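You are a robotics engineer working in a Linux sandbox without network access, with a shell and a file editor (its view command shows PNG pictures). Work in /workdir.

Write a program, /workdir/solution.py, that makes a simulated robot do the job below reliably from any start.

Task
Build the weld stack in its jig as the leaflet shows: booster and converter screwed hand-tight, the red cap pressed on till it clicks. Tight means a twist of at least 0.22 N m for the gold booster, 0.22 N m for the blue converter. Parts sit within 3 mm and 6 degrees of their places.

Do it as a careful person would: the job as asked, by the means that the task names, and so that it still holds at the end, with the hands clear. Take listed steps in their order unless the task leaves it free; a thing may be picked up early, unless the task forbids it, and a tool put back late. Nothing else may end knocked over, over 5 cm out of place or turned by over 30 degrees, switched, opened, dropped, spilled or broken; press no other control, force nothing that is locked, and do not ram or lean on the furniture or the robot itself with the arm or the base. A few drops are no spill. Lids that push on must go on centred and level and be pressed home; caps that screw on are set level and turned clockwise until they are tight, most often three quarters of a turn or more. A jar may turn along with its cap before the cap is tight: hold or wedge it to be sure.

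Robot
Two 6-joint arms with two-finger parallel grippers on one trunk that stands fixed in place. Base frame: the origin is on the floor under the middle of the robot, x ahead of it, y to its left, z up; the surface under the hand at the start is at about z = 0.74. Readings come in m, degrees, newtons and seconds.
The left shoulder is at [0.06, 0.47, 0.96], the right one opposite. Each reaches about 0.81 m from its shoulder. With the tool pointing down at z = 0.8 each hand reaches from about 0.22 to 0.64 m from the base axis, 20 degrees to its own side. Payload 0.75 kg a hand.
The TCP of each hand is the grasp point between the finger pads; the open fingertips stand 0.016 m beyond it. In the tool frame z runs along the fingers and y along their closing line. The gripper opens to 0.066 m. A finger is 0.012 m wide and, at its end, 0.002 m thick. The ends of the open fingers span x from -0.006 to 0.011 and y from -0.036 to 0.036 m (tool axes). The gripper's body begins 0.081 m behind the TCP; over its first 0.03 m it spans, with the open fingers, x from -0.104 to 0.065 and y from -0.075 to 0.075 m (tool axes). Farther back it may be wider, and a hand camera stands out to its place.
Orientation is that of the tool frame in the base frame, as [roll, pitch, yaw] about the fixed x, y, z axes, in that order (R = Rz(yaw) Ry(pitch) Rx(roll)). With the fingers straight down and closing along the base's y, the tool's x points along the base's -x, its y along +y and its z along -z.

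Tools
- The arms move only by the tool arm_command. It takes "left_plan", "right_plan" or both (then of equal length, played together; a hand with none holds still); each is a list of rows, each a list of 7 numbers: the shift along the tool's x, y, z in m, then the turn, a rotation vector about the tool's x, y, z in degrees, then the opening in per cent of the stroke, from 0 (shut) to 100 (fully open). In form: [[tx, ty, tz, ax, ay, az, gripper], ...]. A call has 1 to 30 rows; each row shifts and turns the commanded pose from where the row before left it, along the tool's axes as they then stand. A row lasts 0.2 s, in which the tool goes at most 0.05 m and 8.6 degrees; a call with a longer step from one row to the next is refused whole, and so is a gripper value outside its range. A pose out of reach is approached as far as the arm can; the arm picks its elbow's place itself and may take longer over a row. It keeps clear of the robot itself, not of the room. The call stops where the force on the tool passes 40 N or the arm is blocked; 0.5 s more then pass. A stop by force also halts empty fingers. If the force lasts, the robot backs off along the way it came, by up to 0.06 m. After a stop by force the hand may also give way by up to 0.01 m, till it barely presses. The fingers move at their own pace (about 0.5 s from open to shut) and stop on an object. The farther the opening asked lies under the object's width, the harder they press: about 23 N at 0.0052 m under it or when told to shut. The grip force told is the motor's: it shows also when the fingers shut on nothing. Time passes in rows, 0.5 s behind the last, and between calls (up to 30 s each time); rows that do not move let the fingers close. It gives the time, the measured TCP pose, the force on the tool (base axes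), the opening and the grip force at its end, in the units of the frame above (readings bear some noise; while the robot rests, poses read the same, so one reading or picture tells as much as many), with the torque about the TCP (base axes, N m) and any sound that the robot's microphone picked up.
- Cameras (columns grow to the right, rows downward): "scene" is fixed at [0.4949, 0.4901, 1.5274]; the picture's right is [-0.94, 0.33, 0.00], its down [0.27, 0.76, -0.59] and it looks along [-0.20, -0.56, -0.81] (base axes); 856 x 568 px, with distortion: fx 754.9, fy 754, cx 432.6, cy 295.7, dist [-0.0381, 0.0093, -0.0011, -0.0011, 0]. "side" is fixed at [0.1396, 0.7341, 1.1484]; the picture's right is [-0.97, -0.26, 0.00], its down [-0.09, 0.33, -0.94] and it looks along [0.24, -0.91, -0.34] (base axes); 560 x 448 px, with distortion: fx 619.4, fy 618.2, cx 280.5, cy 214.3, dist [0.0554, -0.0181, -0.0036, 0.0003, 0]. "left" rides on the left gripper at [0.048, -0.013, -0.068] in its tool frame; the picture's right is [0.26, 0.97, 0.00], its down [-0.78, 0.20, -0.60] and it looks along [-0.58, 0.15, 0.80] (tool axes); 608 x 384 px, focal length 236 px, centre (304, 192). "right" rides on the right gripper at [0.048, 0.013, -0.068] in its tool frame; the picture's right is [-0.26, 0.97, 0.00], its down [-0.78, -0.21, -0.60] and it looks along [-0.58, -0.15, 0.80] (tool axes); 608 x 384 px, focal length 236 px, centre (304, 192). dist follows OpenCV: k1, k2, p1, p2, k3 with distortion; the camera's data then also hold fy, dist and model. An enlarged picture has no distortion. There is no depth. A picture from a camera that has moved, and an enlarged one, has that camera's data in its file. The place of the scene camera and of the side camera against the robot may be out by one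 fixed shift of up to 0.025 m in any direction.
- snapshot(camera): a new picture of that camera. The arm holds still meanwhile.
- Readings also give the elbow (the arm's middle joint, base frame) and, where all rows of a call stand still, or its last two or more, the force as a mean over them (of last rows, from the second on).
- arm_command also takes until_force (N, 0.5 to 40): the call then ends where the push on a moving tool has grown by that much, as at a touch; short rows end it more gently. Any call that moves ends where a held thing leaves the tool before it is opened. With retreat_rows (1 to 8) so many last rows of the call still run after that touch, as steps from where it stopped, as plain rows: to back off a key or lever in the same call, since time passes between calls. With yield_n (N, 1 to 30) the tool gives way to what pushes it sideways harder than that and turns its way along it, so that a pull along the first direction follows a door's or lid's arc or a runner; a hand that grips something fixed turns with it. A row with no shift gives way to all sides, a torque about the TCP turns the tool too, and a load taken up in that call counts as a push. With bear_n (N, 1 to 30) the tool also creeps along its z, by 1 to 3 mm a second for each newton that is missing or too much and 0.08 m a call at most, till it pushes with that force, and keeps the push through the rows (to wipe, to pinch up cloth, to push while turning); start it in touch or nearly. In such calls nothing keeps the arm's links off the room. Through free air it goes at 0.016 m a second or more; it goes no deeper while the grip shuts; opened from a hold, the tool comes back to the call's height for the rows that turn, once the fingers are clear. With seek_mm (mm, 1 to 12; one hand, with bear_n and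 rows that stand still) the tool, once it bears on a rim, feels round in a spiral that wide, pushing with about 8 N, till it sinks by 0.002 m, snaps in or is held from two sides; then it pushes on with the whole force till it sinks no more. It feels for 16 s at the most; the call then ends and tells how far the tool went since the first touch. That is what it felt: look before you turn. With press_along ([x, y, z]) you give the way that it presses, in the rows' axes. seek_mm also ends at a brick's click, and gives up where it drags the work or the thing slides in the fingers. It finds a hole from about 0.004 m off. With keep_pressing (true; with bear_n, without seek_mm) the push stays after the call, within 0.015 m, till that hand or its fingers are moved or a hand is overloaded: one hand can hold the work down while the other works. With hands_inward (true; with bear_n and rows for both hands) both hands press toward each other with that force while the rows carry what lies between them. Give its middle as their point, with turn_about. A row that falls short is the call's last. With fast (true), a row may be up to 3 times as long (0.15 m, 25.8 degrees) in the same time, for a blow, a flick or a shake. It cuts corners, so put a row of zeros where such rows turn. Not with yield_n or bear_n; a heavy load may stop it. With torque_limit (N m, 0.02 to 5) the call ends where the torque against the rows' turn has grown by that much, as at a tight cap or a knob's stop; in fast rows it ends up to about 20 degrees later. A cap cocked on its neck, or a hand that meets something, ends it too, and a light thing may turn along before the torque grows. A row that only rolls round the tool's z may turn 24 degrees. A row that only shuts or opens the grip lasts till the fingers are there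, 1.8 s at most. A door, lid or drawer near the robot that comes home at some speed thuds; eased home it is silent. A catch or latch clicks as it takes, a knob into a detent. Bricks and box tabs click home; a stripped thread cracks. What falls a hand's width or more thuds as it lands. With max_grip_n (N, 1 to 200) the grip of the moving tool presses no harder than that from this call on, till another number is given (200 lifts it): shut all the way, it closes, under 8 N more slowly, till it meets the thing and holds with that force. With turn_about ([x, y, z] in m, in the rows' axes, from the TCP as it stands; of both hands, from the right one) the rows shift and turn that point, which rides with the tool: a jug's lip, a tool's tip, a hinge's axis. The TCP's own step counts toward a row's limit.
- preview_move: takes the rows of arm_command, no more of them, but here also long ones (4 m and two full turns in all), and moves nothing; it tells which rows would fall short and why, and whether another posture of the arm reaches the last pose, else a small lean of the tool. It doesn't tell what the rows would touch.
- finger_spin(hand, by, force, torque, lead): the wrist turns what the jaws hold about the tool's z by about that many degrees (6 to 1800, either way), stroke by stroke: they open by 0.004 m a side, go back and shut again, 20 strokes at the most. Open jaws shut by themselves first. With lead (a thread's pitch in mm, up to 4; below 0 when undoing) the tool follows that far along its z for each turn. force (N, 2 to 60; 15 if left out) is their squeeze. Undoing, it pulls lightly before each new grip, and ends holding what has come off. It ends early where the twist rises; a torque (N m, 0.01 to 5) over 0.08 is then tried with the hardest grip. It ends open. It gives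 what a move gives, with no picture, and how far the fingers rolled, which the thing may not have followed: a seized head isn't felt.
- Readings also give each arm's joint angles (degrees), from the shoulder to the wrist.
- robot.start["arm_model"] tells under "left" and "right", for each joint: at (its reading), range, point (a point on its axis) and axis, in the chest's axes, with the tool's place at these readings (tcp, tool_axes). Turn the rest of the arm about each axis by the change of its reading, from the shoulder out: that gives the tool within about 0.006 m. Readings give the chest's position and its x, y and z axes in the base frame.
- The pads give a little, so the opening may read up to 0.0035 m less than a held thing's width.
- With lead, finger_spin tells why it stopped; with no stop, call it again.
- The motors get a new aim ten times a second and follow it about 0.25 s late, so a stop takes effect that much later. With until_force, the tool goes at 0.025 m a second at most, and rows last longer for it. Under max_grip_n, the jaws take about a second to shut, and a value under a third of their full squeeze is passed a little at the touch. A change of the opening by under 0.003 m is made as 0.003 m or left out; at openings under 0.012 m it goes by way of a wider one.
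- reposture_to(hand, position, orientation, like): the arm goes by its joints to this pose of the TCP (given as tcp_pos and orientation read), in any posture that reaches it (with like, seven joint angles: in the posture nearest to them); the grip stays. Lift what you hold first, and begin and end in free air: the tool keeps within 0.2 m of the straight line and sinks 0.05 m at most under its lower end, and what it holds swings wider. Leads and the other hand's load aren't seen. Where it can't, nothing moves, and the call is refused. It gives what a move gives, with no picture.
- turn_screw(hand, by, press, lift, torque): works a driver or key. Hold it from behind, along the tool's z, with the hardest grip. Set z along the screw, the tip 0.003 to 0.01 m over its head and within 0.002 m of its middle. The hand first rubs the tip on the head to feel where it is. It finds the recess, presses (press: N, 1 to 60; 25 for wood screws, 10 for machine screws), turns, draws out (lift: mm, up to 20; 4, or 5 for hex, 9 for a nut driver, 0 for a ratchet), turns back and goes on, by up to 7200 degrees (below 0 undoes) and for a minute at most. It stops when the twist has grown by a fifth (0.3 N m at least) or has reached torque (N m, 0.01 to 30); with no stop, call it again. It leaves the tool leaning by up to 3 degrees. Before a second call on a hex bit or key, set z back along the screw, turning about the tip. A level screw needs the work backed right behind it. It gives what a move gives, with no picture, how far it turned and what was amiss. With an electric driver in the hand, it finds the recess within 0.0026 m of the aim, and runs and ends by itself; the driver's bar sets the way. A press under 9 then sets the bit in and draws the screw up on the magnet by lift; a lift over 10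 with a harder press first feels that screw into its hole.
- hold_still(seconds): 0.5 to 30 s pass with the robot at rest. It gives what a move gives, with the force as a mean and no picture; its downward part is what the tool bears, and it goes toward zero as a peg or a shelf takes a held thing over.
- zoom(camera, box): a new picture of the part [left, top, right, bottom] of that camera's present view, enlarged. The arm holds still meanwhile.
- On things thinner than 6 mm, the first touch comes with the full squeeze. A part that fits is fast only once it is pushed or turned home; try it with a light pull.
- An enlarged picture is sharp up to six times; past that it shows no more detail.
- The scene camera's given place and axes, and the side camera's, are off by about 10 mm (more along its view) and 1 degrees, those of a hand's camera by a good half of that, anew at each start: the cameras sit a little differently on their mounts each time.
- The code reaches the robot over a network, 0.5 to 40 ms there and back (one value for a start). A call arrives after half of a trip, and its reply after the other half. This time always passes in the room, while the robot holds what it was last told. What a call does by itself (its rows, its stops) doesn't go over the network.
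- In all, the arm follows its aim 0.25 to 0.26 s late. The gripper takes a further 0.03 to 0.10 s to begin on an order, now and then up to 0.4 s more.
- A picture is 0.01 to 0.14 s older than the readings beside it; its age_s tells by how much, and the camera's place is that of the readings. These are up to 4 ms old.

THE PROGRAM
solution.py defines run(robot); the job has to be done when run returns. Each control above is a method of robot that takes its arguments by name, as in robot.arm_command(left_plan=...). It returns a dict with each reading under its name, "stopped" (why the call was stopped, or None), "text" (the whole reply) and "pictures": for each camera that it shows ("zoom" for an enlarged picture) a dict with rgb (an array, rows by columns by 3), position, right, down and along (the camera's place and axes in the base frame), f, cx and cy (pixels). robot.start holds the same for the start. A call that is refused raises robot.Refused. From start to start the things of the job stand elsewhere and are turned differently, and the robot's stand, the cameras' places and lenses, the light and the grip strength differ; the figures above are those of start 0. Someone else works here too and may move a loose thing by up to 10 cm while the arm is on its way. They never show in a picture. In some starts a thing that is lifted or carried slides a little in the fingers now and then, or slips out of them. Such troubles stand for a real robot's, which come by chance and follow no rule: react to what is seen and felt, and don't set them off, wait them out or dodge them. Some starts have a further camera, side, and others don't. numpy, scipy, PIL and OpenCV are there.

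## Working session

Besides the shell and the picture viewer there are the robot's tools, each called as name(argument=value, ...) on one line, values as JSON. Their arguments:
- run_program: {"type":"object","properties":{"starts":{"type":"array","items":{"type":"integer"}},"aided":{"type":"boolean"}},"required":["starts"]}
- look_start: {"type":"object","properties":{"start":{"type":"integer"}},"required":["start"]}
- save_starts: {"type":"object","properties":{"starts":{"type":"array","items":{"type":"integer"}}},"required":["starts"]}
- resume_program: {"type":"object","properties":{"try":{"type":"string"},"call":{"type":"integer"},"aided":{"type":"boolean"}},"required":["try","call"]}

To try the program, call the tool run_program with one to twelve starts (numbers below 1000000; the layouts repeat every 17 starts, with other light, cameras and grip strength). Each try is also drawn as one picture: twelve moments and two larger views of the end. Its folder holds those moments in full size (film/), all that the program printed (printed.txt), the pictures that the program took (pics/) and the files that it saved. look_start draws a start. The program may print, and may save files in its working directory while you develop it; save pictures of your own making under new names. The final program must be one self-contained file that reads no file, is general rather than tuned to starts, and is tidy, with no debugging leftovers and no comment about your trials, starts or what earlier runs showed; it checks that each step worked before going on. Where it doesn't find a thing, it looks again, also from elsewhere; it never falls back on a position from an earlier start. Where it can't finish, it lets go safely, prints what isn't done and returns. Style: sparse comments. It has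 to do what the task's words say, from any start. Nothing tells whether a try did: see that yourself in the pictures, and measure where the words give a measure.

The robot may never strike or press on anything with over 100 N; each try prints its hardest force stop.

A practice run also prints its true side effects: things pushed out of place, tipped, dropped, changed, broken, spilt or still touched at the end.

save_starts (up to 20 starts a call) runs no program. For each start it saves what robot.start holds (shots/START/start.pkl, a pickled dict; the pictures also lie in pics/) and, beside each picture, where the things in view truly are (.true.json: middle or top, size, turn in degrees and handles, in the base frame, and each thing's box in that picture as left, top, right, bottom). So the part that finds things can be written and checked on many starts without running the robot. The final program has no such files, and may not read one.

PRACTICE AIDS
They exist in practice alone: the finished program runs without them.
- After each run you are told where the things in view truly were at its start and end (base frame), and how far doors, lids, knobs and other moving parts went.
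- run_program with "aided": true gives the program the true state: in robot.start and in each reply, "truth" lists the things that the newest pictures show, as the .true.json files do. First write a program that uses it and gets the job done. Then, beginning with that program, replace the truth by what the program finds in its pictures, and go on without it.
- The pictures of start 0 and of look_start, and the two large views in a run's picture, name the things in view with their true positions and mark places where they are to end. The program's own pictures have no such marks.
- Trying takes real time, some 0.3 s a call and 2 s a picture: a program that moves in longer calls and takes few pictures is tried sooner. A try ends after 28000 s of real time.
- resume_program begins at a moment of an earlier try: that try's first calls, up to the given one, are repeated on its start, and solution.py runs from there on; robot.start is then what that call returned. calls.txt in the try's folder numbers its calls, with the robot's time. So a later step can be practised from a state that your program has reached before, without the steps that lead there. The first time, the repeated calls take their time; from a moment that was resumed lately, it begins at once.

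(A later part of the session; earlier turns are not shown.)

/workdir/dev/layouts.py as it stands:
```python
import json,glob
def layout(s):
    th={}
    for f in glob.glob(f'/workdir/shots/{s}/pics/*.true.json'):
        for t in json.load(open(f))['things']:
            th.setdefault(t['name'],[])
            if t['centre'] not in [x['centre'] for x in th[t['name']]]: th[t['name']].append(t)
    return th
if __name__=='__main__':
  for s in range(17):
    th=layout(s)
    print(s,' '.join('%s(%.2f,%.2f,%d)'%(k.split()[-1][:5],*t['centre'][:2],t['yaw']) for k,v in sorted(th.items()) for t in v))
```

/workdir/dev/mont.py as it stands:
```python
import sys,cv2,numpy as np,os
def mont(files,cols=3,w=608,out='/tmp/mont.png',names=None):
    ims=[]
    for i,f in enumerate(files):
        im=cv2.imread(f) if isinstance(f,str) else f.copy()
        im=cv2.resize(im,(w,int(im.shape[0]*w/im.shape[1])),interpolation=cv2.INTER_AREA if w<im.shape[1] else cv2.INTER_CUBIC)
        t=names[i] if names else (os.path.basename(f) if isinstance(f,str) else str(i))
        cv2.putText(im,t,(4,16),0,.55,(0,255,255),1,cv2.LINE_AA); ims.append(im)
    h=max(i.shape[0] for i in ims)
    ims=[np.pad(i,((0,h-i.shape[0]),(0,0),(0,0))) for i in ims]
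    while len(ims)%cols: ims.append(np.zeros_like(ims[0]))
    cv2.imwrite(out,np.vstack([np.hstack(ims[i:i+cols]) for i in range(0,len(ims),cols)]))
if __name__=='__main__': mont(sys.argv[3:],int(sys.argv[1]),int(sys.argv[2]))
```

```bash
cd /workdir && cat src/e_handling.py
```

```text
# ---------------------------------------------------------------- picking up and setting down

PAD_X = 3.5 * MM
GRIPS = {  # height of the grip on the thing, its width there, the pad's point that meets it (mm), weight (N)
    "horn": (52, 42, 13, 3.6), "booster": (48, 34, 11, 2.5), "converter": (45, 42, 11, 3.2), "ring": (9, 54, 13, 0.6),
    "cap": (10, 18, 13, 0), "first washer": (1, 30, 12, 0), "second washer": (1, 30, 12, 0)}
WORKING_PITCHES = (18, 25, 32, 39, 46)
TURNING_PITCHES = (0, 58, 68, 80, 92, 104, 116, 130, -50, -65, -80, -92, -104, -116, -128)
REGRASP_COST = 2.5


class Grasp:
    """The fingers come along the thing's axis from above, pitched towards the spin's direction."""

    def __init__(self, thing, pitch, spin=0):
        height, width, depth = np.array(GRIPS[thing.name][:3]) * MM
        if thing.height > 0.05:
            depth -= 4 * MM * np.sin(pitch * DEG) ** 2
        if thing.name == "booster":
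            height += 13 * MM * max(0.2 - np.cos(pitch * DEG), 0)
        self.pitch, self.spin = pitch, spin
        self.width = 56 * MM if spin else width
        self.opening = min(self.width + 18 * MM, STROKE)
        self.point = np.array([PAD_X, 0, depth])
        R = leaning(spin * DEG, pitch * DEG)
        self.tool = pose(R, UP * height - R @ self.point)


def grasps(thing, pitches):
    return [Grasp(thing, pitch, spin) for pitch in pitches for spin in ((0, 90) if thing.turn else (0,))]


def cheapest(options):
    return min(options, key=lambda option: option[0], default=(np.inf,))


class Handling(Cell):

    def strain(self, arm, T):
        """The joints for the tool at T and a cost for working there, infinite where it can't be done."""
        q = arm.joints(T)
        if q is None or abs(q[4]) < 14 * DEG:
            return None, np.inf
        limits = np.minimum(q - LOWEST, HIGHEST - q) / DEG
        return q, (3 * (np.maximum(1 - limits / 28, 0) ** 2).sum() + 3 * max(1 - abs(q[4]) / (38 * DEG), 0) ** 2
                   + 0.3 * q[3] ** 2 + 0.05 * q[5] ** 2)

    def effort(self, arm, T, opening, ignore):
        q, cost = self.strain(arm, T)
        gap = self.clearance(arm, q, opening, ignore, alone=True) if cost < np.inf else -1
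        return cost + 3 * max(1 - gap / (12 * MM), 0) ** 2 if gap > 0 else np.inf

    def access(self, arm, thing, T, grasp, lift=0.04):
        """The cost of having the thing in this grasp at T, and the best of the poses alike to T."""
        ignore = [thing] + [self.holder, *self.built] * (thing in self.washers) + self.built[-1:] * (lift > 0.04)
        tools = [(S @ grasp.tool, S) for S in thing.alike(T)]
        tools = [(self.strain(arm, tool)[1] + 6 * tool[2, 1] ** 2, tool, S)
                 for tool, S in tools if tool[2, 2] < -0.3 and abs(tool[2, 1]) < 0.55]
        best = np.inf, None
        for least, tool, S in sorted(tools, key=lambda option: option[0]):
            cost = least
            for share, shift in ((1, 0), (0.2, -tool[:3, 2] * 0.025), (0.2, -tool[:3, 2] * 0.055), (0.2, UP * lift)):
                if cost < best[0] - 0.2:
                    cost += share * self.effort(arm, moved(tool, shift), grasp.opening, ignore) - least * (share == 1)
                else:
                    break
            else:
                best = cheapest([best, (cost + 6 * tool[2, 1] ** 2, S)])
        return best

    def resting_places(self, thing):
        """Poses on the mat, well away from its edge and from other things, each with a cost."""
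        points = np.dstack([GRID, np.full(GRID.shape[:2], TABLE + 0.01)])[::4, ::4]
        inland = cv2.distanceTransform(np.pad(self.top, 1), cv2.DIST_L2, 3)[1:-1:4, 1:-1:4] * CELL
        points = points[(inland > 0.065) & (points[..., 0] < 0.62)]
        room = np.min([other.distance(points) for other in [*self.known(thing), self.leaflet]], 0)
        places = []
        for count in range(14):
            spot, space = points[room.argmax()], room.max()
            if space < thing.size + 0.015:
                break
            room[norm(points - spot, axis=1) < 0.06] = 0
            for rest in thing.rests if thing not in self.washers else ():
                standing = rest[2, 2] > 0.99
                yaws = range(0, thing.turn or 1, 30) if standing else range(0, 360 * (count < 6 and rest[2, 2] > -0.5), 45)
                for T in (pose(rot_z(yaw * DEG)) @ rest for yaw in yaws):
                    places.append((20 * max(0.09 - space, 0), moved(T, (*(spot - thing.middle(T))[:2], TABLE))))
        return places

    def takings(self, thing):
        """For each arm and grasp, the cost of taking the thing from where it is, and its pose for that."""
        return {(arm, grasp): self.access(arm, thing, thing.pose, grasp)
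                for arm in self.arms for grasp in grasps(thing, WORKING_PITCHES + TURNING_PITCHES)}

    def plan(self, thing, seat, lift):
        """The first move on the cheapest way to the seat, which may lead over rests on the mat.

        Returns the arm, the grasp, the thing's pose before and after, and whether that is the seat.
        """
        @functools.cache
        def at_rest(k, arm, grasp):
            return self.access(arm, thing, places[k][1], grasp)

        places, taking = dict(enumerate(self.resting_places(thing))), self.takings(thing)
        onward = {(arm, grasp): (*self.access(arm, thing, seat, grasp, lift), True) if grasp.pitch in WORKING_PITCHES
                  else (np.inf,) for arm, grasp in taking}
        for rests in range(4):
            cost, hold = cheapest((taking[hold][0] + way[0] + 0.3 * bool(hold[1].spin), hold) for hold, way in onward.items())
            if cost < 3.5 + 3 * rests or rests == 3:
                break
            ways = [(hold, way[0]) for hold, way in onward.items() if way[0] < cost]
            ahead = [(min((at_rest(k, *hold)[0] + rest for hold, rest in ways), default=np.inf) + extra + REGRASP_COST, k)
                     for k, (extra, _) in places.items()]
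            for after, k in sorted(ahead)[:24]:
                for hold in onward:
                    if after < min(onward[hold][0], cost):
                        setting, T = at_rest(k, *hold)
                        onward[hold] = cheapest([onward[hold], (after + setting, T, False)])
                if after < cost:
                    del places[k]
        if cost == np.inf:
            return None
        note("plan", thing.name, "cost %.1f take %.1f" % (cost, taking[hold][0]), hold[0].name, hold[1].pitch, hold[1].spin, onward[hold][2], onward[hold][1][:3, 3], onward[hold][1][:3, 2])  # dev
        return *hold, taking[hold][1], *onward[hold][1:]

    def plan_aside(self, thing):
        """A move to a free place on the mat, standing if that can be done."""
        taking = sorted(self.takings(thing).items(), key=lambda item: item[1][0])[:6]
        places = self.resting_places(thing)
        cost, *move = cheapest((first + second + extra + REGRASP_COST * (T[2, 2] < 0.99), arm, grasp, start, goal, False)
                               for (arm, grasp), (first, start) in taking if first < np.inf for extra, T in places
                               if norm(thing.middle(T) - thing.middle()) > 0.08
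                               for second, goal in [self.access(arm, thing, T, grasp)])
        note("aside", thing.name, "%.1f" % cost)  # dev
        return move if cost < np.inf else None

    def shift(self, thing, arm, grasp, start, goal, _):
        """Moves the thing from one rest on the mat to another."""
        self.pick(arm, thing, grasp, start)
        self.hover(arm, thing, goal)
        self.descend(arm, thing, goal)
        arm.sink(8 * MM, arm.weight + 2)
        self.release(arm, thing, grasp.opening)

    def approach(self, arm, thing, grasp):
        """Puts the open fingers round the thing, after a last look at it."""
        def back(distance):
            return thing.pose @ grasp.tool @ pose(p=-UP * distance)

        self.park(self.other(arm))
        arm.set_opening(STROKE)
        self.travel(arm, arm.joints(back(0.055)))
        view = self.shoot(arm, thing.middle(), thing.size + 0.02)
        view.doubt = spread(1.2, 0.1)
        yaw = 0.1 if thing.upright() and not thing.turn else 8
        doubt = spread((6, 6, 0.3), (0.3, 0.3, yaw), thing.pose[:3, :3])
        fit = locate(view, [(thing, doubt)], 12 * MM * view.scale(thing.middle()), self.known(thing))
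        show(f"before {thing.name}", fit)  # dev
        found = thing.at(view.camera @ fit.seen(view, thing))
        note("  moved by", (found.middle() - thing.middle()) / MM, "colour", self.coloured(view, found))  # dev
        if fit.quality() < 0.45 or self.coloured(view, found) < 0.25:
            self.lose(thing)
            raise Trouble(f"the {thing.name} isn't where it was")
        thing.pose = found.pose
        arm.grip = grasp.opening / STROKE * 100
        arm.reach(back(0.035))
        way = back(0)[:3, 2]
        short = arm.glide(apply(back(0), grasp.point), grasp.point, way, 0.8 * MM) @ way
        note("short %.1f" % (short / MM), "miss", (logm(inv(back(0)) @ arm.tool()) / np.repeat([MM, DEG], 3)).round(1))  # dev
        if short > 3 * MM:
            raise Trouble(f"the fingers met something on their way to the {thing.name}")

    def pick(self, arm, thing, grasp, start):
        thing.pose = start
        self.approach(arm, thing, grasp)
        arm.relax()
        arm.set_opening(0)
        self.check_hold(arm, thing, grasp.width)
        thing.pose, thing.hand, thing.taken_at = inv(arm.tool()) @ thing.pose, arm.name, arm.tool()
        arm.weight = GRIPS[thing.name][3]
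        arm.shift(UP * 0.04, 4 * MM)
        self.check_hold(arm, thing, grasp.width)

    def check_hold(self, arm, thing, width):
        note("  opening %.1f for %.1f" % (arm.opening / MM, width / MM))  # dev
        if not -4.5 * MM < arm.opening - width < 2 * MM:
            raise Trouble(f"the {thing.name} isn't between the fingers")

    def hover(self, arm, thing, goal, base=None):
        """Carries the thing over the goal and measures it there, with what it is to go on."""
        width = arm.opening
        q = arm.joints(moved(goal, UP * 0.04) @ inv(thing.pose))
        if q is None:
            raise Trouble(f"the {thing.name}'s place is out of reach")
        self.travel(arm, q)
        arm.reach(moved(goal, -arm.easy_way() * 0.028) @ inv(thing.pose))
        self.check_hold(arm, thing, width)
        self.sight_hold(arm, thing, base)

    def sight_hold(self, arm, thing, base=None):
        view = self.shoot(arm, apply(arm.tool() @ thing.pose, UP * (thing.height / 2 - 12 * MM)), thing.size + 0.022)
        view.doubt = spread(0.2, 0.1)
        doubt = spread((4, 1, 4), (2, 8, 2), thing.pose[:3, :3])
        fit = locate(view, [(thing, doubt)], 6 * MM * view.scale(apply(arm.tool(), thing.middle())))
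        before = thing.pose  # dev
        if fit.quality() < 0.4:
            show(f"held {thing.name}", fit)  # dev
            raise Trouble(f"the {thing.name} has shifted in the fingers")
        thing.pose = fit.pose(thing)
        if base:
            view.doubt = spread(0.8, 0.15)
            doubts = {self.jig: FIXED, thing: spread((1.5, 1, 1.5), (1, 2, 1), thing.pose[:3, :3])}
            doubts.setdefault(base, spread((0.4, 0.4, 0.2), 0.2))
            fit = Fit([view], doubts, self.known(*doubts)).solve(10)
            note("  cam", (logm(fit.moves[view]) / np.repeat([MM, DEG], 3)).round(2), "base", (logm(fit.moves[base]) / np.repeat([MM, DEG], 3)).round(2))  # dev
            thing.pose, base.pose = fit.pose(thing), fit.pose(base)
        show(f"held {thing.name}", fit)  # dev
        note("in hand moved", (logm(thing.pose @ inv(before)) / np.repeat([MM, DEG], 3)).round(1))  # dev

    def descend(self, arm, thing, goal):
        """Brings the thing's foot to just over the goal."""
        way = arm.easy_way()
        arm.reach(moved(goal, -way * 0.02) @ inv(thing.pose))
        arm.glide(goal[:3, 3] + UP * 0.8 * MM, thing.pose[:3, 3], way)

    def insert(self, arm, thing, base, goal, gate):
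        """Sets the thing on its base, gate being the height at which it begins to enter."""
        def height():
            note("at", ((arm.tool() @ thing.pose - goal)[:3, 3] / MM).round(1), arm.force)  # dev
            return (arm.tool() @ thing.pose - goal)[2, 3]

        mouth = moved(goal, UP * gate)
        outwards = rot_z(heading(goal[:3, 3] - arm.shoulder))[:, 0]
        allowance = outwards * 0.2 * MM
        for attempt in range(12):
            self.hover(arm, thing, mouth, base)
            self.descend(arm, thing, moved(mouth, allowance))
            miss = (arm.tool() @ thing.pose - goal)[:3, 3] * (1, 1, 0) + outwards * 0.4 * MM
            note("miss", (miss @ rot_z(heading(outwards)) / MM)[:2].round(1))  # dev
            allowance = allowance - 0.4 * np.clip(miss, -MM, MM)
            if height() > gate - 2 * MM and norm(miss) > (0.9 + 0.1 * attempt) * MM:
                arm.shift(UP * 0.02)
                continue
            arm.sink(height(), 3)
            if height() > gate - 3 * MM and arm.weight > 2:
                arm.play([arm.aim], bear_n=9, seek_mm=3, press_along=(-arm.tool()[2, :3]).tolist())
                arm.aim = None
            if height() < gate - 3 * MM:
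                return
            arm.shift(UP * 0.02)
        raise Trouble(f"the {thing.name} doesn't go on")

    def release(self, arm, thing, opening):
        arm.weight = 0
        arm.relax()
        if thing and thing.hand:
            thing.pose, thing.hand = arm.tool() @ thing.pose, None
        arm.set_opening(opening)
        arm.shift(-arm.tool()[:3, 2] * 0.055, 5 * MM)

    def let_go(self):
        """Puts back what is still held, and takes both hands away, open."""
        for arm in self.arms:
            arm.read(self.robot.hold_still(seconds=2))
            for thing in self.held(arm):
                if arm.opening > 4 * MM:
                    if norm((arm.tool() - thing.taken_at)[:2, 3]) > 5 * MM:
                        self.travel(arm, arm.joints(moved(thing.taken_at, UP * 0.04)))
                    arm.reach(moved(thing.taken_at, UP * 0.025))
                    arm.sink(0.03, arm.weight + 3)
                self.lose(thing)
            if self.clearance(arm, arm.q) < 20 * MM or arm.grip == 0:
                self.release(arm, None, min(arm.opening + 14 * MM * (arm.grip == 0), STROKE))
            arm.set_opening(STROKE)
```

```bash
cd /workdir && cat src/f_stack.py src/n_run.py src/z_dev.py dev/full.py build.py
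```

```text
# ---------------------------------------------------------------- the stack

THREAD_PITCH = 1.25 * MM
TIGHT = 0.22
TIP = np.array([8.7, 0, 16]) * MM


class Step:
    """A thing, what it goes on, and heights in mm: of its seat, and over that, where it enters and comes to rest."""

    def __init__(self, thing, base, height, gate, loose=0):
        self.thing, self.base = thing, base
        self.height, self.gate, self.loose = height * MM, gate * MM, loose * MM
        self.tried = False

    def seat(self):
        return pose(self.base.pose[:3, :3] if self.thing.turn else np.eye(3), apply(self.base.pose, UP * self.height))

    def rise(self):
        return (self.thing.pose - self.seat())[2, 3]

    def sits(self, highest):
        aside = norm((self.thing.pose - self.seat())[:2, 3])
        return self.rise() < highest and aside < 2.5 * MM and angle(UP, self.thing.pose[:3, 2]) < 5 * DEG


class Stack(Handling):

    def steps(self):
        return [Step(self.horn, self.jig, 9.7, 20), Step(self.washers[0], self.horn, 64, 12.8),
                Step(self.booster, self.horn, 65.9, 10.9, 5.5), Step(self.ring, self.booster, 32.7, 31.2),
                Step(self.washers[1], self.booster, 63.9, 12.9), Step(self.converter, self.booster, 65.2, 11.6, 5.5),
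                Step(self.cap, self.converter, 64.6, 9.6, 2)]

    def gauge(self, step, views):
        """Fits the thing and its base in these pictures."""
        thing, base = step.thing, step.base
        doubts = {self.jig: FIXED, thing: spread((1, 1, 3), (1.5, 1.5, 1.5 if thing.turn else 0.1))}
        doubts.setdefault(base, spread((0.4, 0.4, 0.2), (0.2, 0.2, 0.7 if base.turn else 0.1)))
        fit = Fit(views, doubts, self.known(*doubts)).solve(14)
        show(f"gauge {thing.name}", fit)  # dev
        thing.pose, base.pose = fit.pose(thing), fit.pose(base)
        note("measured", ((thing.pose - step.seat())[:3, 3] / MM).round(2), "lean %.1f" % (angle(UP, thing.pose[:3, 2]) / DEG), thing.middle())  # dev
        return fit.quality(thing) > 0.45 and self.coloured(views[0], thing) > 0.25

    def measure(self, step):
        """Looks from two sides whether the thing is on its base, and notes its pose or that it is lost."""
        thing, seat = step.thing, step.seat()
        target = thing.middle(seat)
        arm = min(self.arms, key=lambda arm: norm(arm.tool()[:3, 3] - target) + 2 * norm(arm.shoulder - target))
        self.park(self.other(arm))
        views = [self.look(arm, target, thing.size + 0.03, 0.17, swing, 42) for swing in (-35, 35)]
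        guesses = [(thing.at(moved(seat, UP * rise)), spread((1, 1, 2), 1.5)) for rise in np.arange(0, step.gate, 3 * MM)]
        fit = locate(views[0], guesses, 2 * MM * views[0].scale(target), self.known(thing), tries=4)
        thing.pose = fit.pose(fit.things[0])
        if not self.gauge(step, views):
            thing.pose = None
        return thing.pose is not None

    def hemmed_in(self, steps):
        """The things that the growing stack would make much harder to take."""
        def cost(thing):
            return min(cost for cost, _ in self.takings(thing).values())

        found, things, stack = [], self.things, {self.jig: self.jig}
        for step in steps:
            thing = step.thing
            if thing not in self.built + self.washers and len(stack) > 1:
                now = cost(thing)
                self.things = [stack.get(other, other) for other in things]
                later = cost(thing)
                self.things = things
                note("  hemmed", thing.name, now, later)  # dev
                found += [thing] * bool(later > max(now + 1.5, 4))
            stack[thing] = thing.at(moved(stack[step.base].pose, UP * step.height))
        return found

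    def make_room(self, steps):
        self.refresh()
        for thing in self.hemmed_in(steps):
            if move := self.plan_aside(thing):
                self.shift(thing, *move)
                self.refresh()

    def next_move(self, step):
        """A move for the step's thing or, where there is none, for a neighbour that may be in the way."""
        thing = step.thing
        if move := self.plan(thing, step.seat(), step.gate + 0.041):
            return thing, move
        gaps = {other: norm(other.middle() - thing.middle()) for other in self.known(thing, self.jig, self.holder, *self.washers, *self.built)}
        for other in sorted(gaps, key=gaps.get):
            if gaps[other] < 0.2 and (move := self.plan_aside(other)):
                return other, move
        raise Trouble(f"no hand can get the {thing.name} to the stack from where it lies")

    def place(self, step):
        """Takes the thing, standing it up first if need be, and sets it on its base."""
        if step.tried and self.measure(step) and step.sits(step.loose + 1.5 * MM):
            return
        step.tried = False
        for _ in range(6):
            self.refresh()
            thing, move = self.next_move(step)
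            arm, grasp, start, goal, last = move
            if last:
                self.pick(arm, thing, grasp, start)
                step.tried = True
                self.insert(arm, thing, step.base, goal, step.gate)
                self.release(arm, thing, grasp.opening)
                break
            self.shift(thing, *move)
        if not (step.tried and self.measure(step) and step.sits(step.loose + 1.5 * MM)):
            raise Trouble(f"the {step.thing.name} doesn't sit on the {step.base.name}")

    def station(self, step):
        """The arm and grasp that work best on the thing in the stack, and the thing's pose for that grasp."""
        options = [(*self.access(arm, step.thing, step.seat(), grasp), arm, grasp)
                   for arm in self.arms for grasp in grasps(step.thing, WORKING_PITCHES)]
        cost, *choice = cheapest(options)
        if cost == np.inf:
            raise Trouble(f"no hand reaches the {step.thing.name} in the stack")
        self.park(self.other(choice[1]))
        return choice

    def sweep(self, arm, step, grasp):
        """The bearings, clockwise, over which the hand can swing round the stack."""
        def fits(bearing):
            T = pose(rot_z(bearing), step.seat()[:3, 3]) @ grasp.tool
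            return max(self.effort(arm, T @ pose(p=-UP * back), grasp.opening, self.built) for back in (0, 0.055)) < limit

        outwards = heading(step.seat()[:3, 3] - arm.shoulder)
        for limit in (1.5, 3, 6, np.inf):
            sides = [list(itertools.takewhile(fits, outwards + np.arange(0, 50, 5) * DEG * way)) for way in (1, -1)]
            if sum(map(len, sides)) > 11:
                return np.array(sides[0][::-1] + sides[1][1:])
        raise Trouble(f"there is no room to turn the {step.thing.name}")

    def twist(self, arm, step, start, angles, **options):
        """Swings the hand from start round the stack by these angles, clockwise, down the thread. Returns the torque."""
        axis = pose(p=step.seat()[:3, 3])
        arm.follow([axis @ pose(rot_z(-a), -UP * THREAD_PITCH * a / (2 * np.pi)) @ inv(axis) @ start for a in angles],
                   **options)
        return arm.torque[2] + np.cross(arm.tool()[:3, 3] - axis[:3, 3], arm.force)[2]

    def tighten(self, arm, step, idle):
        """Turns on degree by degree, till the twist is well over tight or the fingers have slid round. Returns the twist."""
        start, twists = arm.tool(), []
        for degrees in range(1, 46):
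            twists.append(self.twist(arm, step, start, [degrees * DEG]) - idle)
            if arm.aim is None or min(twists[-2:]) > 1.9 * TIGHT:
                break
        note("twists", np.round(twists, 2), "idle %.2f" % idle)  # dev
        return max(map(min, twists, twists[1:]), default=0)

    def screw(self, step):
        """Turns the thing down stroke by stroke till it is tight."""
        def around(bearing):
            return pose(rot_z(bearing), thing.pose[:3, 3]) @ grasp.tool

        thing = step.thing
        _, arm, grasp = self.station(step)
        bearings = self.sweep(arm, step, grasp)
        note("screw", arm.name, grasp.pitch, (bearings[[0, -1]] / DEG).round())  # dev
        thing.pose = pose(rot_z(bearings[0]), thing.pose[:3, 3])
        self.approach(arm, thing, grasp)
        idle, stopped = [], False
        for stroke in range(int(7 * 2 * np.pi / np.ptp(bearings))):
            arm.set_opening(0)
            self.check_hold(arm, thing, grasp.width)
            start = arm.tool()
            if stopped and step.rise() < 1.2 * MM:
                stopped = self.tighten(arm, step, np.median(idle or [0.06])) > 1.35 * TIGHT
                if stopped:
                    self.release(arm, thing, grasp.opening)
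                    break
            else:
                torque = self.twist(arm, step, start, bearings[0] - bearings[1:], torque_limit=0.2)
                stopped = arm.aim is None
                idle += [torque] * (not stopped)
            turned = angle(start[:2, 2] @ np.eye(2, 3), arm.tool()[:2, 2] @ np.eye(2, 3))
            thing.pose = moved(thing.pose, -UP * THREAD_PITCH * turned / (2 * np.pi))
            arm.relax()
            arm.set_opening(grasp.opening)
            arm.follow([around(b) for b in np.linspace(bearings[0] - turned, bearings[0], 2 + int(turned / (6 * DEG)))[1:]])
            arm.reach(around(bearings[0]))
            if (stroke % 4 == 3 or stopped) and not self.gauge(step, [self.shoot(arm, apply(step.seat(), UP * 0.02), 0.05)]):
                raise Trouble(f"the {thing.name} has left its place")
        else:
            raise Trouble(f"the {thing.name} doesn't get tight")
        if not (self.measure(step) and step.sits(1.2 * MM)):
            raise Trouble(f"the {thing.name} isn't screwed home")

    def press(self, step):
        """Pushes the cap home with the tips of the shut fingers."""
        T, arm, grasp = self.station(step)
        top, R = apply(step.thing.pose, UP * step.thing.height), (T @ grasp.tool)[:3, :3]
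        touch = pose(R, top - R @ TIP)
        self.travel(arm, arm.joints(moved(touch, UP * 0.04)))
        arm.set_opening(0)
        way = arm.easy_way()
        arm.reach(moved(touch, -way * 0.025))
        arm.glide(top + UP * 1.5 * MM, TIP, way, 0.8 * MM)
        arm.sink(5 * MM, 3)
        snapped = arm.bear_down(36)
        note("snapped", snapped, arm.heard)  # dev
        arm.shift(UP * 0.04)
        arm.set_opening(STROKE)
        if not (self.measure(step) and step.sits((0.9 if snapped else 0.5) * MM)):
            raise Trouble("the cap hasn't clicked home")

    def persist(self, action, *arguments):
        for tries_left in range(7, -1, -1):
            try:
                return action(*arguments)
            except (Trouble, self.robot.Refused) as trouble:
                print(f"Trouble: {trouble}")
                note("TROUBLE", trouble)  # dev
                if not tries_left:
                    raise
                self.let_go()

    def build(self, step):
        self.persist(self.place, step)
        self.built.append(step.thing)
        if step.loose:
            self.persist(self.press if step.thing is self.cap else self.screw, step)


def run(robot):
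    job = Stack(robot)
    steps = job.steps()
    try:
        job.persist(job.calibrate)
        while steps:
            job.build(steps[0])
            steps.pop(0)
        print("The stack is built.")
    except (Trouble, robot.Refused):
        print("Not done:", ", ".join(step.thing.name for step in steps))
    for arm in job.arms:
        try:
            job.let_go()
            job.park(arm)
        except (Trouble, robot.Refused) as trouble:
            print(f"The {arm.name} arm isn't parked: {trouble}")


# ---------------------------------------------------------------- development only
import os, pickle, time, sys
np.set_printoptions(precision=4, suppress=True, linewidth=200)
CALLS = [0]
CLOCK = [0.0]
TRUTH = [None]
VERBOSE = [False]


def note(*words):
    line = " ".join([f"[{CALLS[0]} {CLOCK[0]:.0f}s]", *map(str, words)])
    if VERBOSE[0]:
        print(line)
    if VERBOSE[0] is None or os.getcwd() == "/workdir":
        return
    print(line, file=open("detail.txt", "a"))
    if not str(words[0]).startswith("  "):
        print(line, file=open("log.txt", "a"))


def show(label, fit):
    os.makedirs("dbg", exist_ok=True)
    for n, view in enumerate(fit.views):
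        im = np.ascontiguousarray(view.rgb[:, :, ::-1])
        for (v, thing), trace in fit.traces.items():
            if v is view:
                uv = view.pixel(apply(fit.seen(view, thing), trace.points))
                for p, w in zip(uv, fit.found[v, thing]):
                    cv2.circle(im, tuple(np.round(p * 8).astype(int).tolist()), 7, (255, 0, 255) if w < .5 else (0, 255, 0), -1, cv2.LINE_AA, 3)
        text = " ".join(f"{t.name[:6]} {fit.quality(t, view):.2f}" for t in fit.things)
        cv2.putText(im, label + " | " + text, (4, im.shape[0] - 8), 0, .5, (0, 255, 255), 1, cv2.LINE_AA)
        cv2.imwrite(f"dbg/{CALLS[0]:04d}_{n}_{label.split()[0]}.png", im)
    note(label, "|", " ; ".join(" ".join(f"{t.name} {fit.quality(t, view):.2f}" for t in fit.things) for view in fit.views))


LAST = {}


def log_truth(reply):
    if reply.get("heard"):
        note("HEARD", reply["heard"])
    truth = reply.get("truth") or []
    if isinstance(truth, dict):
        truth = truth.get("things", [])
    for t in truth:
        key = (t["name"], tuple(t["centre"]), t.get("yaw"), t.get("tilt"))
        if key not in LAST:
            LAST[key] = 1
            print(f"[{CALLS[0]}]", *key, file=open("truth.txt", "a"))


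class Counting:
    def __init__(self, robot):
        self.inner, self.start, self.Refused = robot, robot.start, robot.Refused
        TRUTH[0] = robot.start.get("truth")

    def __getattr__(self, name):
        def call(**options):
            try:
                reply = getattr(self.inner, name)(**options)
            except self.Refused as e:
                note("  refused", name, e)
                raise
            CALLS[0] += 1
            CLOCK[0] = reply.get("time", CLOCK[0])
            TRUTH[0] = reply.get("truth", TRUTH[0])
            log_truth(reply)
            return reply
        return call


def checkpoint(job, label):
    robot = job.robot
    views = job.overview
    for item in [job, *job.arms]:
        item.robot = None
    state = dict(job.__dict__)
    sys.modules["weld"] = type(sys)("weld")
    for cls in (Arm, Thing, Lathe, Block, Wire, Hull, View):
        cls.__module__ = "weld"
        setattr(sys.modules["weld"], cls.__name__, cls)
    pickle.dump(state, open(f"ck_{CALLS[0]}.pkl", "wb"))
    for item in [job, *job.arms]:
        item.robot = robot
    note("CHECKPOINT", label, CALLS[0])


def restore(cls, robot, path):
    sys.modules["weld"] = type(sys)("weld")
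    for c in (Arm, Thing, Lathe, Block, Wire, Hull, View):
        setattr(sys.modules["weld"], c.__name__, c)
    job = cls.__new__(cls)
    job.__dict__.update(pickle.load(open(path, "rb")))
    for item in [job, *job.arms]:
        item.robot = robot
    CALLS[0] = int(path.split("_")[-1][:-4])
    return job
RESUME=None
def run(robot):
    t0=time.process_time(); w0=time.time()
    if RESUME:
        job=restore(Stack,Counting(robot),RESUME)
    else:
        job=Stack(Counting(robot))
        job.persist(job.calibrate)
        for arm in job.arms: note(arm.name,(arm.calibration[:6]/DEG).round(2),(arm.calibration[6:9]/MM).round(1),(arm.calibration[9:12]/DEG).round(2),(arm.calibration[12:]/MM).round(1))
        note('chi',[round(float(norm(w@logm(inv(seen)@(arm.seat() if q is None else inv(job.jig.pose)@arm.camera(q))))),1) for arm,q,seen,w in job.sightings])
        job.done=0; checkpoint(job,'calibrated')
    try:
        for k,step in enumerate(job.steps()):
            if job.done<=2*k:
                job.persist(job.place,step); job.built.append(step.thing); job.done=2*k+1; checkpoint(job,step.thing.name+' placed')
            if step.loose and job.done<=2*k+1:
                job.persist(job.press if step.thing is job.cap else job.screw, step); job.done=2*k+2; checkpoint(job,step.thing.name+' fast')
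        print('RESULT built')
    except Trouble as e:
        print('RESULT failed',e)
    job.let_go()
    for arm in job.arms: job.park(arm)
    print('cpu %.0f wall %.0f'%(time.process_time()-t0,time.time()-w0))
import sys,glob,re
main=sys.argv[1] if len(sys.argv)>1 else None
src=''.join(open(f).read() for f in sorted(glob.glob('/workdir/src/[a-m]_*.py')))
if main=='final':
    src+=open('/workdir/src/n_run.py').read()
    src=''.join(l for l in src.splitlines(True) if not l.rstrip().endswith('# dev'))
else:
    src+=open('/workdir/src/z_dev.py').read()+'\n\n'+open(f'/workdir/dev/{main}.py').read()
open('/workdir/solution.py','w').write(src); compile(src,'solution.py','exec'); print(len(src.splitlines()),'lines')
```

```bash
cd /workdir && cat dev/ev_plan.py dev/ev_pick.py dev/sv.py dev/edit.py dev/lib.py; ls runs | tail -30; ls shots; ls shots/6
```

```text
exec(open('/workdir/dev/sv.py').read())
VERBOSE[0]=None
import json; DIRS=json.load(open('/workdir/dev/dirs.json'))
seed=int(sys.argv[1]); shift=float(sys.argv[2]); rng=np.random.default_rng(seed)
for s in (map(int,sys.argv[3:]) if sys.argv[3:] else range(17,34)):
    old=load(s); tr=truth(s)
    if 'holder' not in tr: tr['holder']=dict(centre=[0.621,0.175],yaw=-98)
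    job=old; new=make_things()
    jp=job.jig.pose
    (job.jig, job.horn, job.booster, job.converter, job.ring, job.cap, job.washers, job.holder, job.leaflet)=new
    job.things=[job.jig,job.holder,job.horn,job.booster,job.converter,job.ring,job.cap,*job.washers]; job.jig.pose=jp
    job.overview=job.surveys[0]; job.find_leaflet(); job.top=job.table_top(sum(job.surveys,[])); job.floor=TABLE
    def put(t,xy,yaw):
        T=pose(rot_z(yaw))@t.rests[0]; t.pose=moved(T,(*(xy-t.middle(T)[:2]),TABLE))
        if t is job.holder:
            for w,x in zip(job.washers,(29,-29)): w.pose=t.pose@pose(p=(x*MM,0,15*MM))
    for n,t in tr.items():
        put(getattr(job,n),np.array(t['centre'][:2]),(t['yaw']*DEG if n in('horn','holder') else rng.uniform(0,7) if seed else DIRS[str(s)].get(n,0)))
    if shift:
      for n,t in tr.items():
        th=getattr(job,n); keep=th.pose
        for _ in range(100):
            a=rng.uniform(0,7); xy=np.array(t['centre'][:2])+shift*rng.uniform(.5,1)*np.array([np.cos(a),np.sin(a)]); put(th,xy,t['yaw']*DEG+rng.uniform(-.5,.5))
            sk=apply(th.pose,th.skin()); idx=np.round((sk[:,:2]-GRID[0,0])/CELL).astype(int)
            if idx.min()>=0 and job.top[idx[:,0],idx[:,1]].all() and min(o.distance(sk).min() for o in job.known(th,*job.washers)+[job.leaflet])>0.012: break
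        else: put(th,np.array(t['centre'][:2]),t['yaw']*DEG)
    out=[]; t0=time.time()
    for t in job.hemmed_in(job.steps()):
        m=job.plan_aside(t); out.append('EARLY '+t.name[:4]+(f' {m[0].name[0]}{m[1].pitch}' if m else ' none'))
        if m: t.pose=m[3]
    for step in job.steps():
        t=step.thing; txt=t.name[:4]
        try:
            for k in range(5):
                t,(arm,g,start,goal,last)=job.next_move(step); txt+='' if t is step.thing else ' ASIDE-'+t.name[:4]
                c=job.access(arm,t,start,g)[0]; c2=job.access(arm,t,goal,g,step.gate+0.041 if last else 0.04)[0]
                txt+=f' {arm.name[0]}{g.pitch}{"s" if g.spin else ""}({c:.1f},{c2:.1f})'; t.pose=goal
                if last: break
            else: txt+=' LOOP'
        except Trouble as e:
            txt+=' FAIL'; t=step.thing; t.pose=step.seat()
        job.built.append(t)
        if step.loose:
            try:
                job.park=lambda *a:None
                _,arm,g=job.station(step); txt+=f' [{arm.name[0]}{g.pitch}'
                if t is not job.cap: txt+=' %d'%(np.ptp(job.sweep(arm,step,g))/DEG)
                txt+=']'
            except Trouble: txt+=' NOSTATION'
        out.append(txt)
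    print(s,'|'.join(out),'%.0fs'%(time.time()-t0),flush=True)
exec(open('/workdir/dev/sv.py').read())
VERBOSE[0]=None
def setup(s):
    job=load(s); tr=truth(s)
    if 'holder' not in tr: tr['holder']=dict(centre=[0.621,0.175],yaw=-98)
    jp=job.jig.pose
    (job.jig, job.horn, job.booster, job.converter, job.ring, job.cap, job.washers, job.holder, job.leaflet)=make_things()
    job.things=[job.jig,job.holder,job.horn,job.booster,job.converter,job.ring,job.cap,*job.washers]; job.jig.pose=jp
    job.overview=job.surveys[0]; job.find_leaflet(); job.top=job.table_top(sum(job.surveys,[])); job.floor=TABLE
    for n,t in tr.items(): put(job,getattr(job,n),np.array(t['centre'][:2]),t['yaw']*DEG)
    return job,tr
def put(job,t,xy,yaw):
    T=pose(rot_z(yaw))@t.rests[0]; t.pose=moved(T,(*(xy-t.middle(T)[:2]),TABLE))
    if t is job.holder:
        for w,x in zip(job.washers,(29,-29)): w.pose=t.pose@pose(p=(x*MM,0,15*MM))
if __name__=='__main__':
  for s,name in ((18,'converter'),(20,'converter'),(23,'booster'),(26,'converter'),(29,'booster'),(29,'converter'),(30,'ring')):
    job,tr=setup(s); t=getattr(job,name)
    for step in job.steps():
        if step.thing is t: break
        step.thing.pose=step.seat(); job.built.append(step.thing)
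    foot=apply(job.leaflet.pose,np.array([-0.1,0,0]))
    print(s,name,tr[name]['centre'],'leaflet',foot.round(3),'jig',job.jig.pose[:2,3])
    for yaw in range(0,360 if name!='ring' else 1,30):
        put(job,t,np.array(tr[name]['centre'][:2]),yaw*DEG)
        c=[(job.access(a,t,t.pose,g)[0],a.name[0],g.pitch) for a in job.arms for g in grasps(t,WORKING_PITCHES+TURNING_PITCHES)]
        c=sorted(c)[:2]; print('  %d:'%yaw,' '.join('%s%d %.1f'%(a,p,x) for x,a,p in c if x<np.inf),end=';')
    print()
exec(open('/workdir/dev/lib.py').read())
import glob
sys.path.insert(0,'/workdir/dev')
from layouts import layout
NAMES={'horn':'silver horn','booster':'gold booster','converter':'blue converter','ring':'black mounting ring','cap':'red dust cap','holder':'washer holder'}
class NoRobot:
    class Refused(Exception): pass
def load(s):
    p=glob.glob(f'/workdir/runs/04[12]_start{s}/ck_*.pkl')[0]
    job=restore(Stack,NoRobot(),p)
    for sv in job.surveys:
        for v in sv: v.image=v.image.astype(np.float32)
    return job
def truth(s):
    th=layout(s%17); return {k:th[v][0] for k,v in NAMES.items() if v in th}
def sub(path, old, new, count=1):
    path='/workdir/src/'+path if '/' not in path else path
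    s=open(path).read()
    assert old in s, (path, old)
    open(path,'w').write(s.replace(old,new,count))
def between(path, start, end, new):
    path='/workdir/src/'+path if '/' not in path else path
    s=open(path).read(); a=s.index(start); b=s.index(end,a) if end else len(s)
    open(path,'w').write(s[:a]+new+s[b:])
import sys,glob
src=''.join(open(f).read() for f in sorted(glob.glob('/workdir/src/[a-m]_*.py')))+open('/workdir/src/z_dev.py').read()
exec(compile(src,'lib','exec'),globals())
031_start0
032_start0
033_start0
034_start0
035_start0
036_start0
037_start0
038_start0
039_start0
040_start1
040_start2
040_start3
040_start4
041_start17
041_start18
041_start19
041_start20
041_start21
041_start22
041_start23
041_start24
041_start25
041_start26
041_start27
041_start28
042_start29
042_start30
042_start31
042_start32
042_start33
0
1
10
11
12
13
14
15
16
2
3
4
5
6
7
8
9
pics
start.pkl
```

```bash
cd /workdir && ls shots/6/pics && python3 dev/mont.py 2 800 shots/6/pics/*scene.png shots/6/pics/*right.png shots/6/pics/*left.png 2>&1 | tail -1; cat shots/6/pics/*scene.true.json | head -c 3000
```

```text
000_left.json
000_left.png
000_left.true.json
000_right.json
000_right.png
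000_right.true.json
000_scene.json
000_scene.png
000_scene.true.json
000_side.json
000_side.png
000_side.true.json
{"time_s": 0.0, "things": [{"name": "silver horn", "centre": [0.417, 0.245, 0.778], "size": [0.056, 0.042, 0.077], "yaw": 98.0, "tilt": 0, "foot_top_z": [0.74, 0.817], "box": [520, 202, 554, 250]}, {"name": "copper washer", "centre": [0.536, 0.244, 0.756], "size": [0.03, 0.03, 0.002], "yaw": -88.0, "tilt": 0, "foot_top_z": [0.755, 0.757], "box": [586, 254, 602, 267]}, {"name": "black mounting ring", "centre": [0.341, 0.138, 0.747], "size": [0.054, 0.054, 0.014], "yaw": 149.0, "tilt": 0, "foot_top_z": [0.74, 0.754], "box": [453, 241, 483, 267]}, {"name": "copper washer", "centre": [0.538, 0.186, 0.756], "size": [0.03, 0.03, 0.002], "yaw": -88.0, "tilt": 0, "foot_top_z": [0.755, 0.757], "box": [572, 274, 590, 288]}, {"name": "gold booster", "centre": [0.54, 0.005, 0.761], "size": [0.046, 0.046, 0.077], "yaw": 23.0, "tilt": 101, "foot_top_z": [0.731, 0.791], "box": [506, 335, 558, 367]}, {"name": "blue converter", "centre": [0.323, -0.061, 0.761], "size": [0.042, 0.042, 0.074], "yaw": 42.0, "tilt": 90, "foot_top_z": [0.74, 0.782], "box": [370, 302, 418, 330]}, {"name": "red dust cap", "centre": [0.535, -0.31, 0.748], "size": [0.018, 0.018, 0.016], "yaw": 108.0, "tilt": 0, "foot_top_z": [0.74, 0.756], "box": [404, 517, 419, 535]}, {"name": "washer holder", "centre": [0.537, 0.215, 0.749], "size": [0.11, 0.056, 0.019], "yaw": -88.0, "tilt": 0, "foot_top_z": [0.74, 0.759], "box": [558, 250, 612, 303]}, {"name": "leaflet", "centre": [0.704, -0.027, 0.873], "size": [0.42, 0.193, 0.265], "yaw": -87.0, "tilt": 0, "foot_top_z": [0.74, 1.005], "box": [495, 222, 776, 597]}]}
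```

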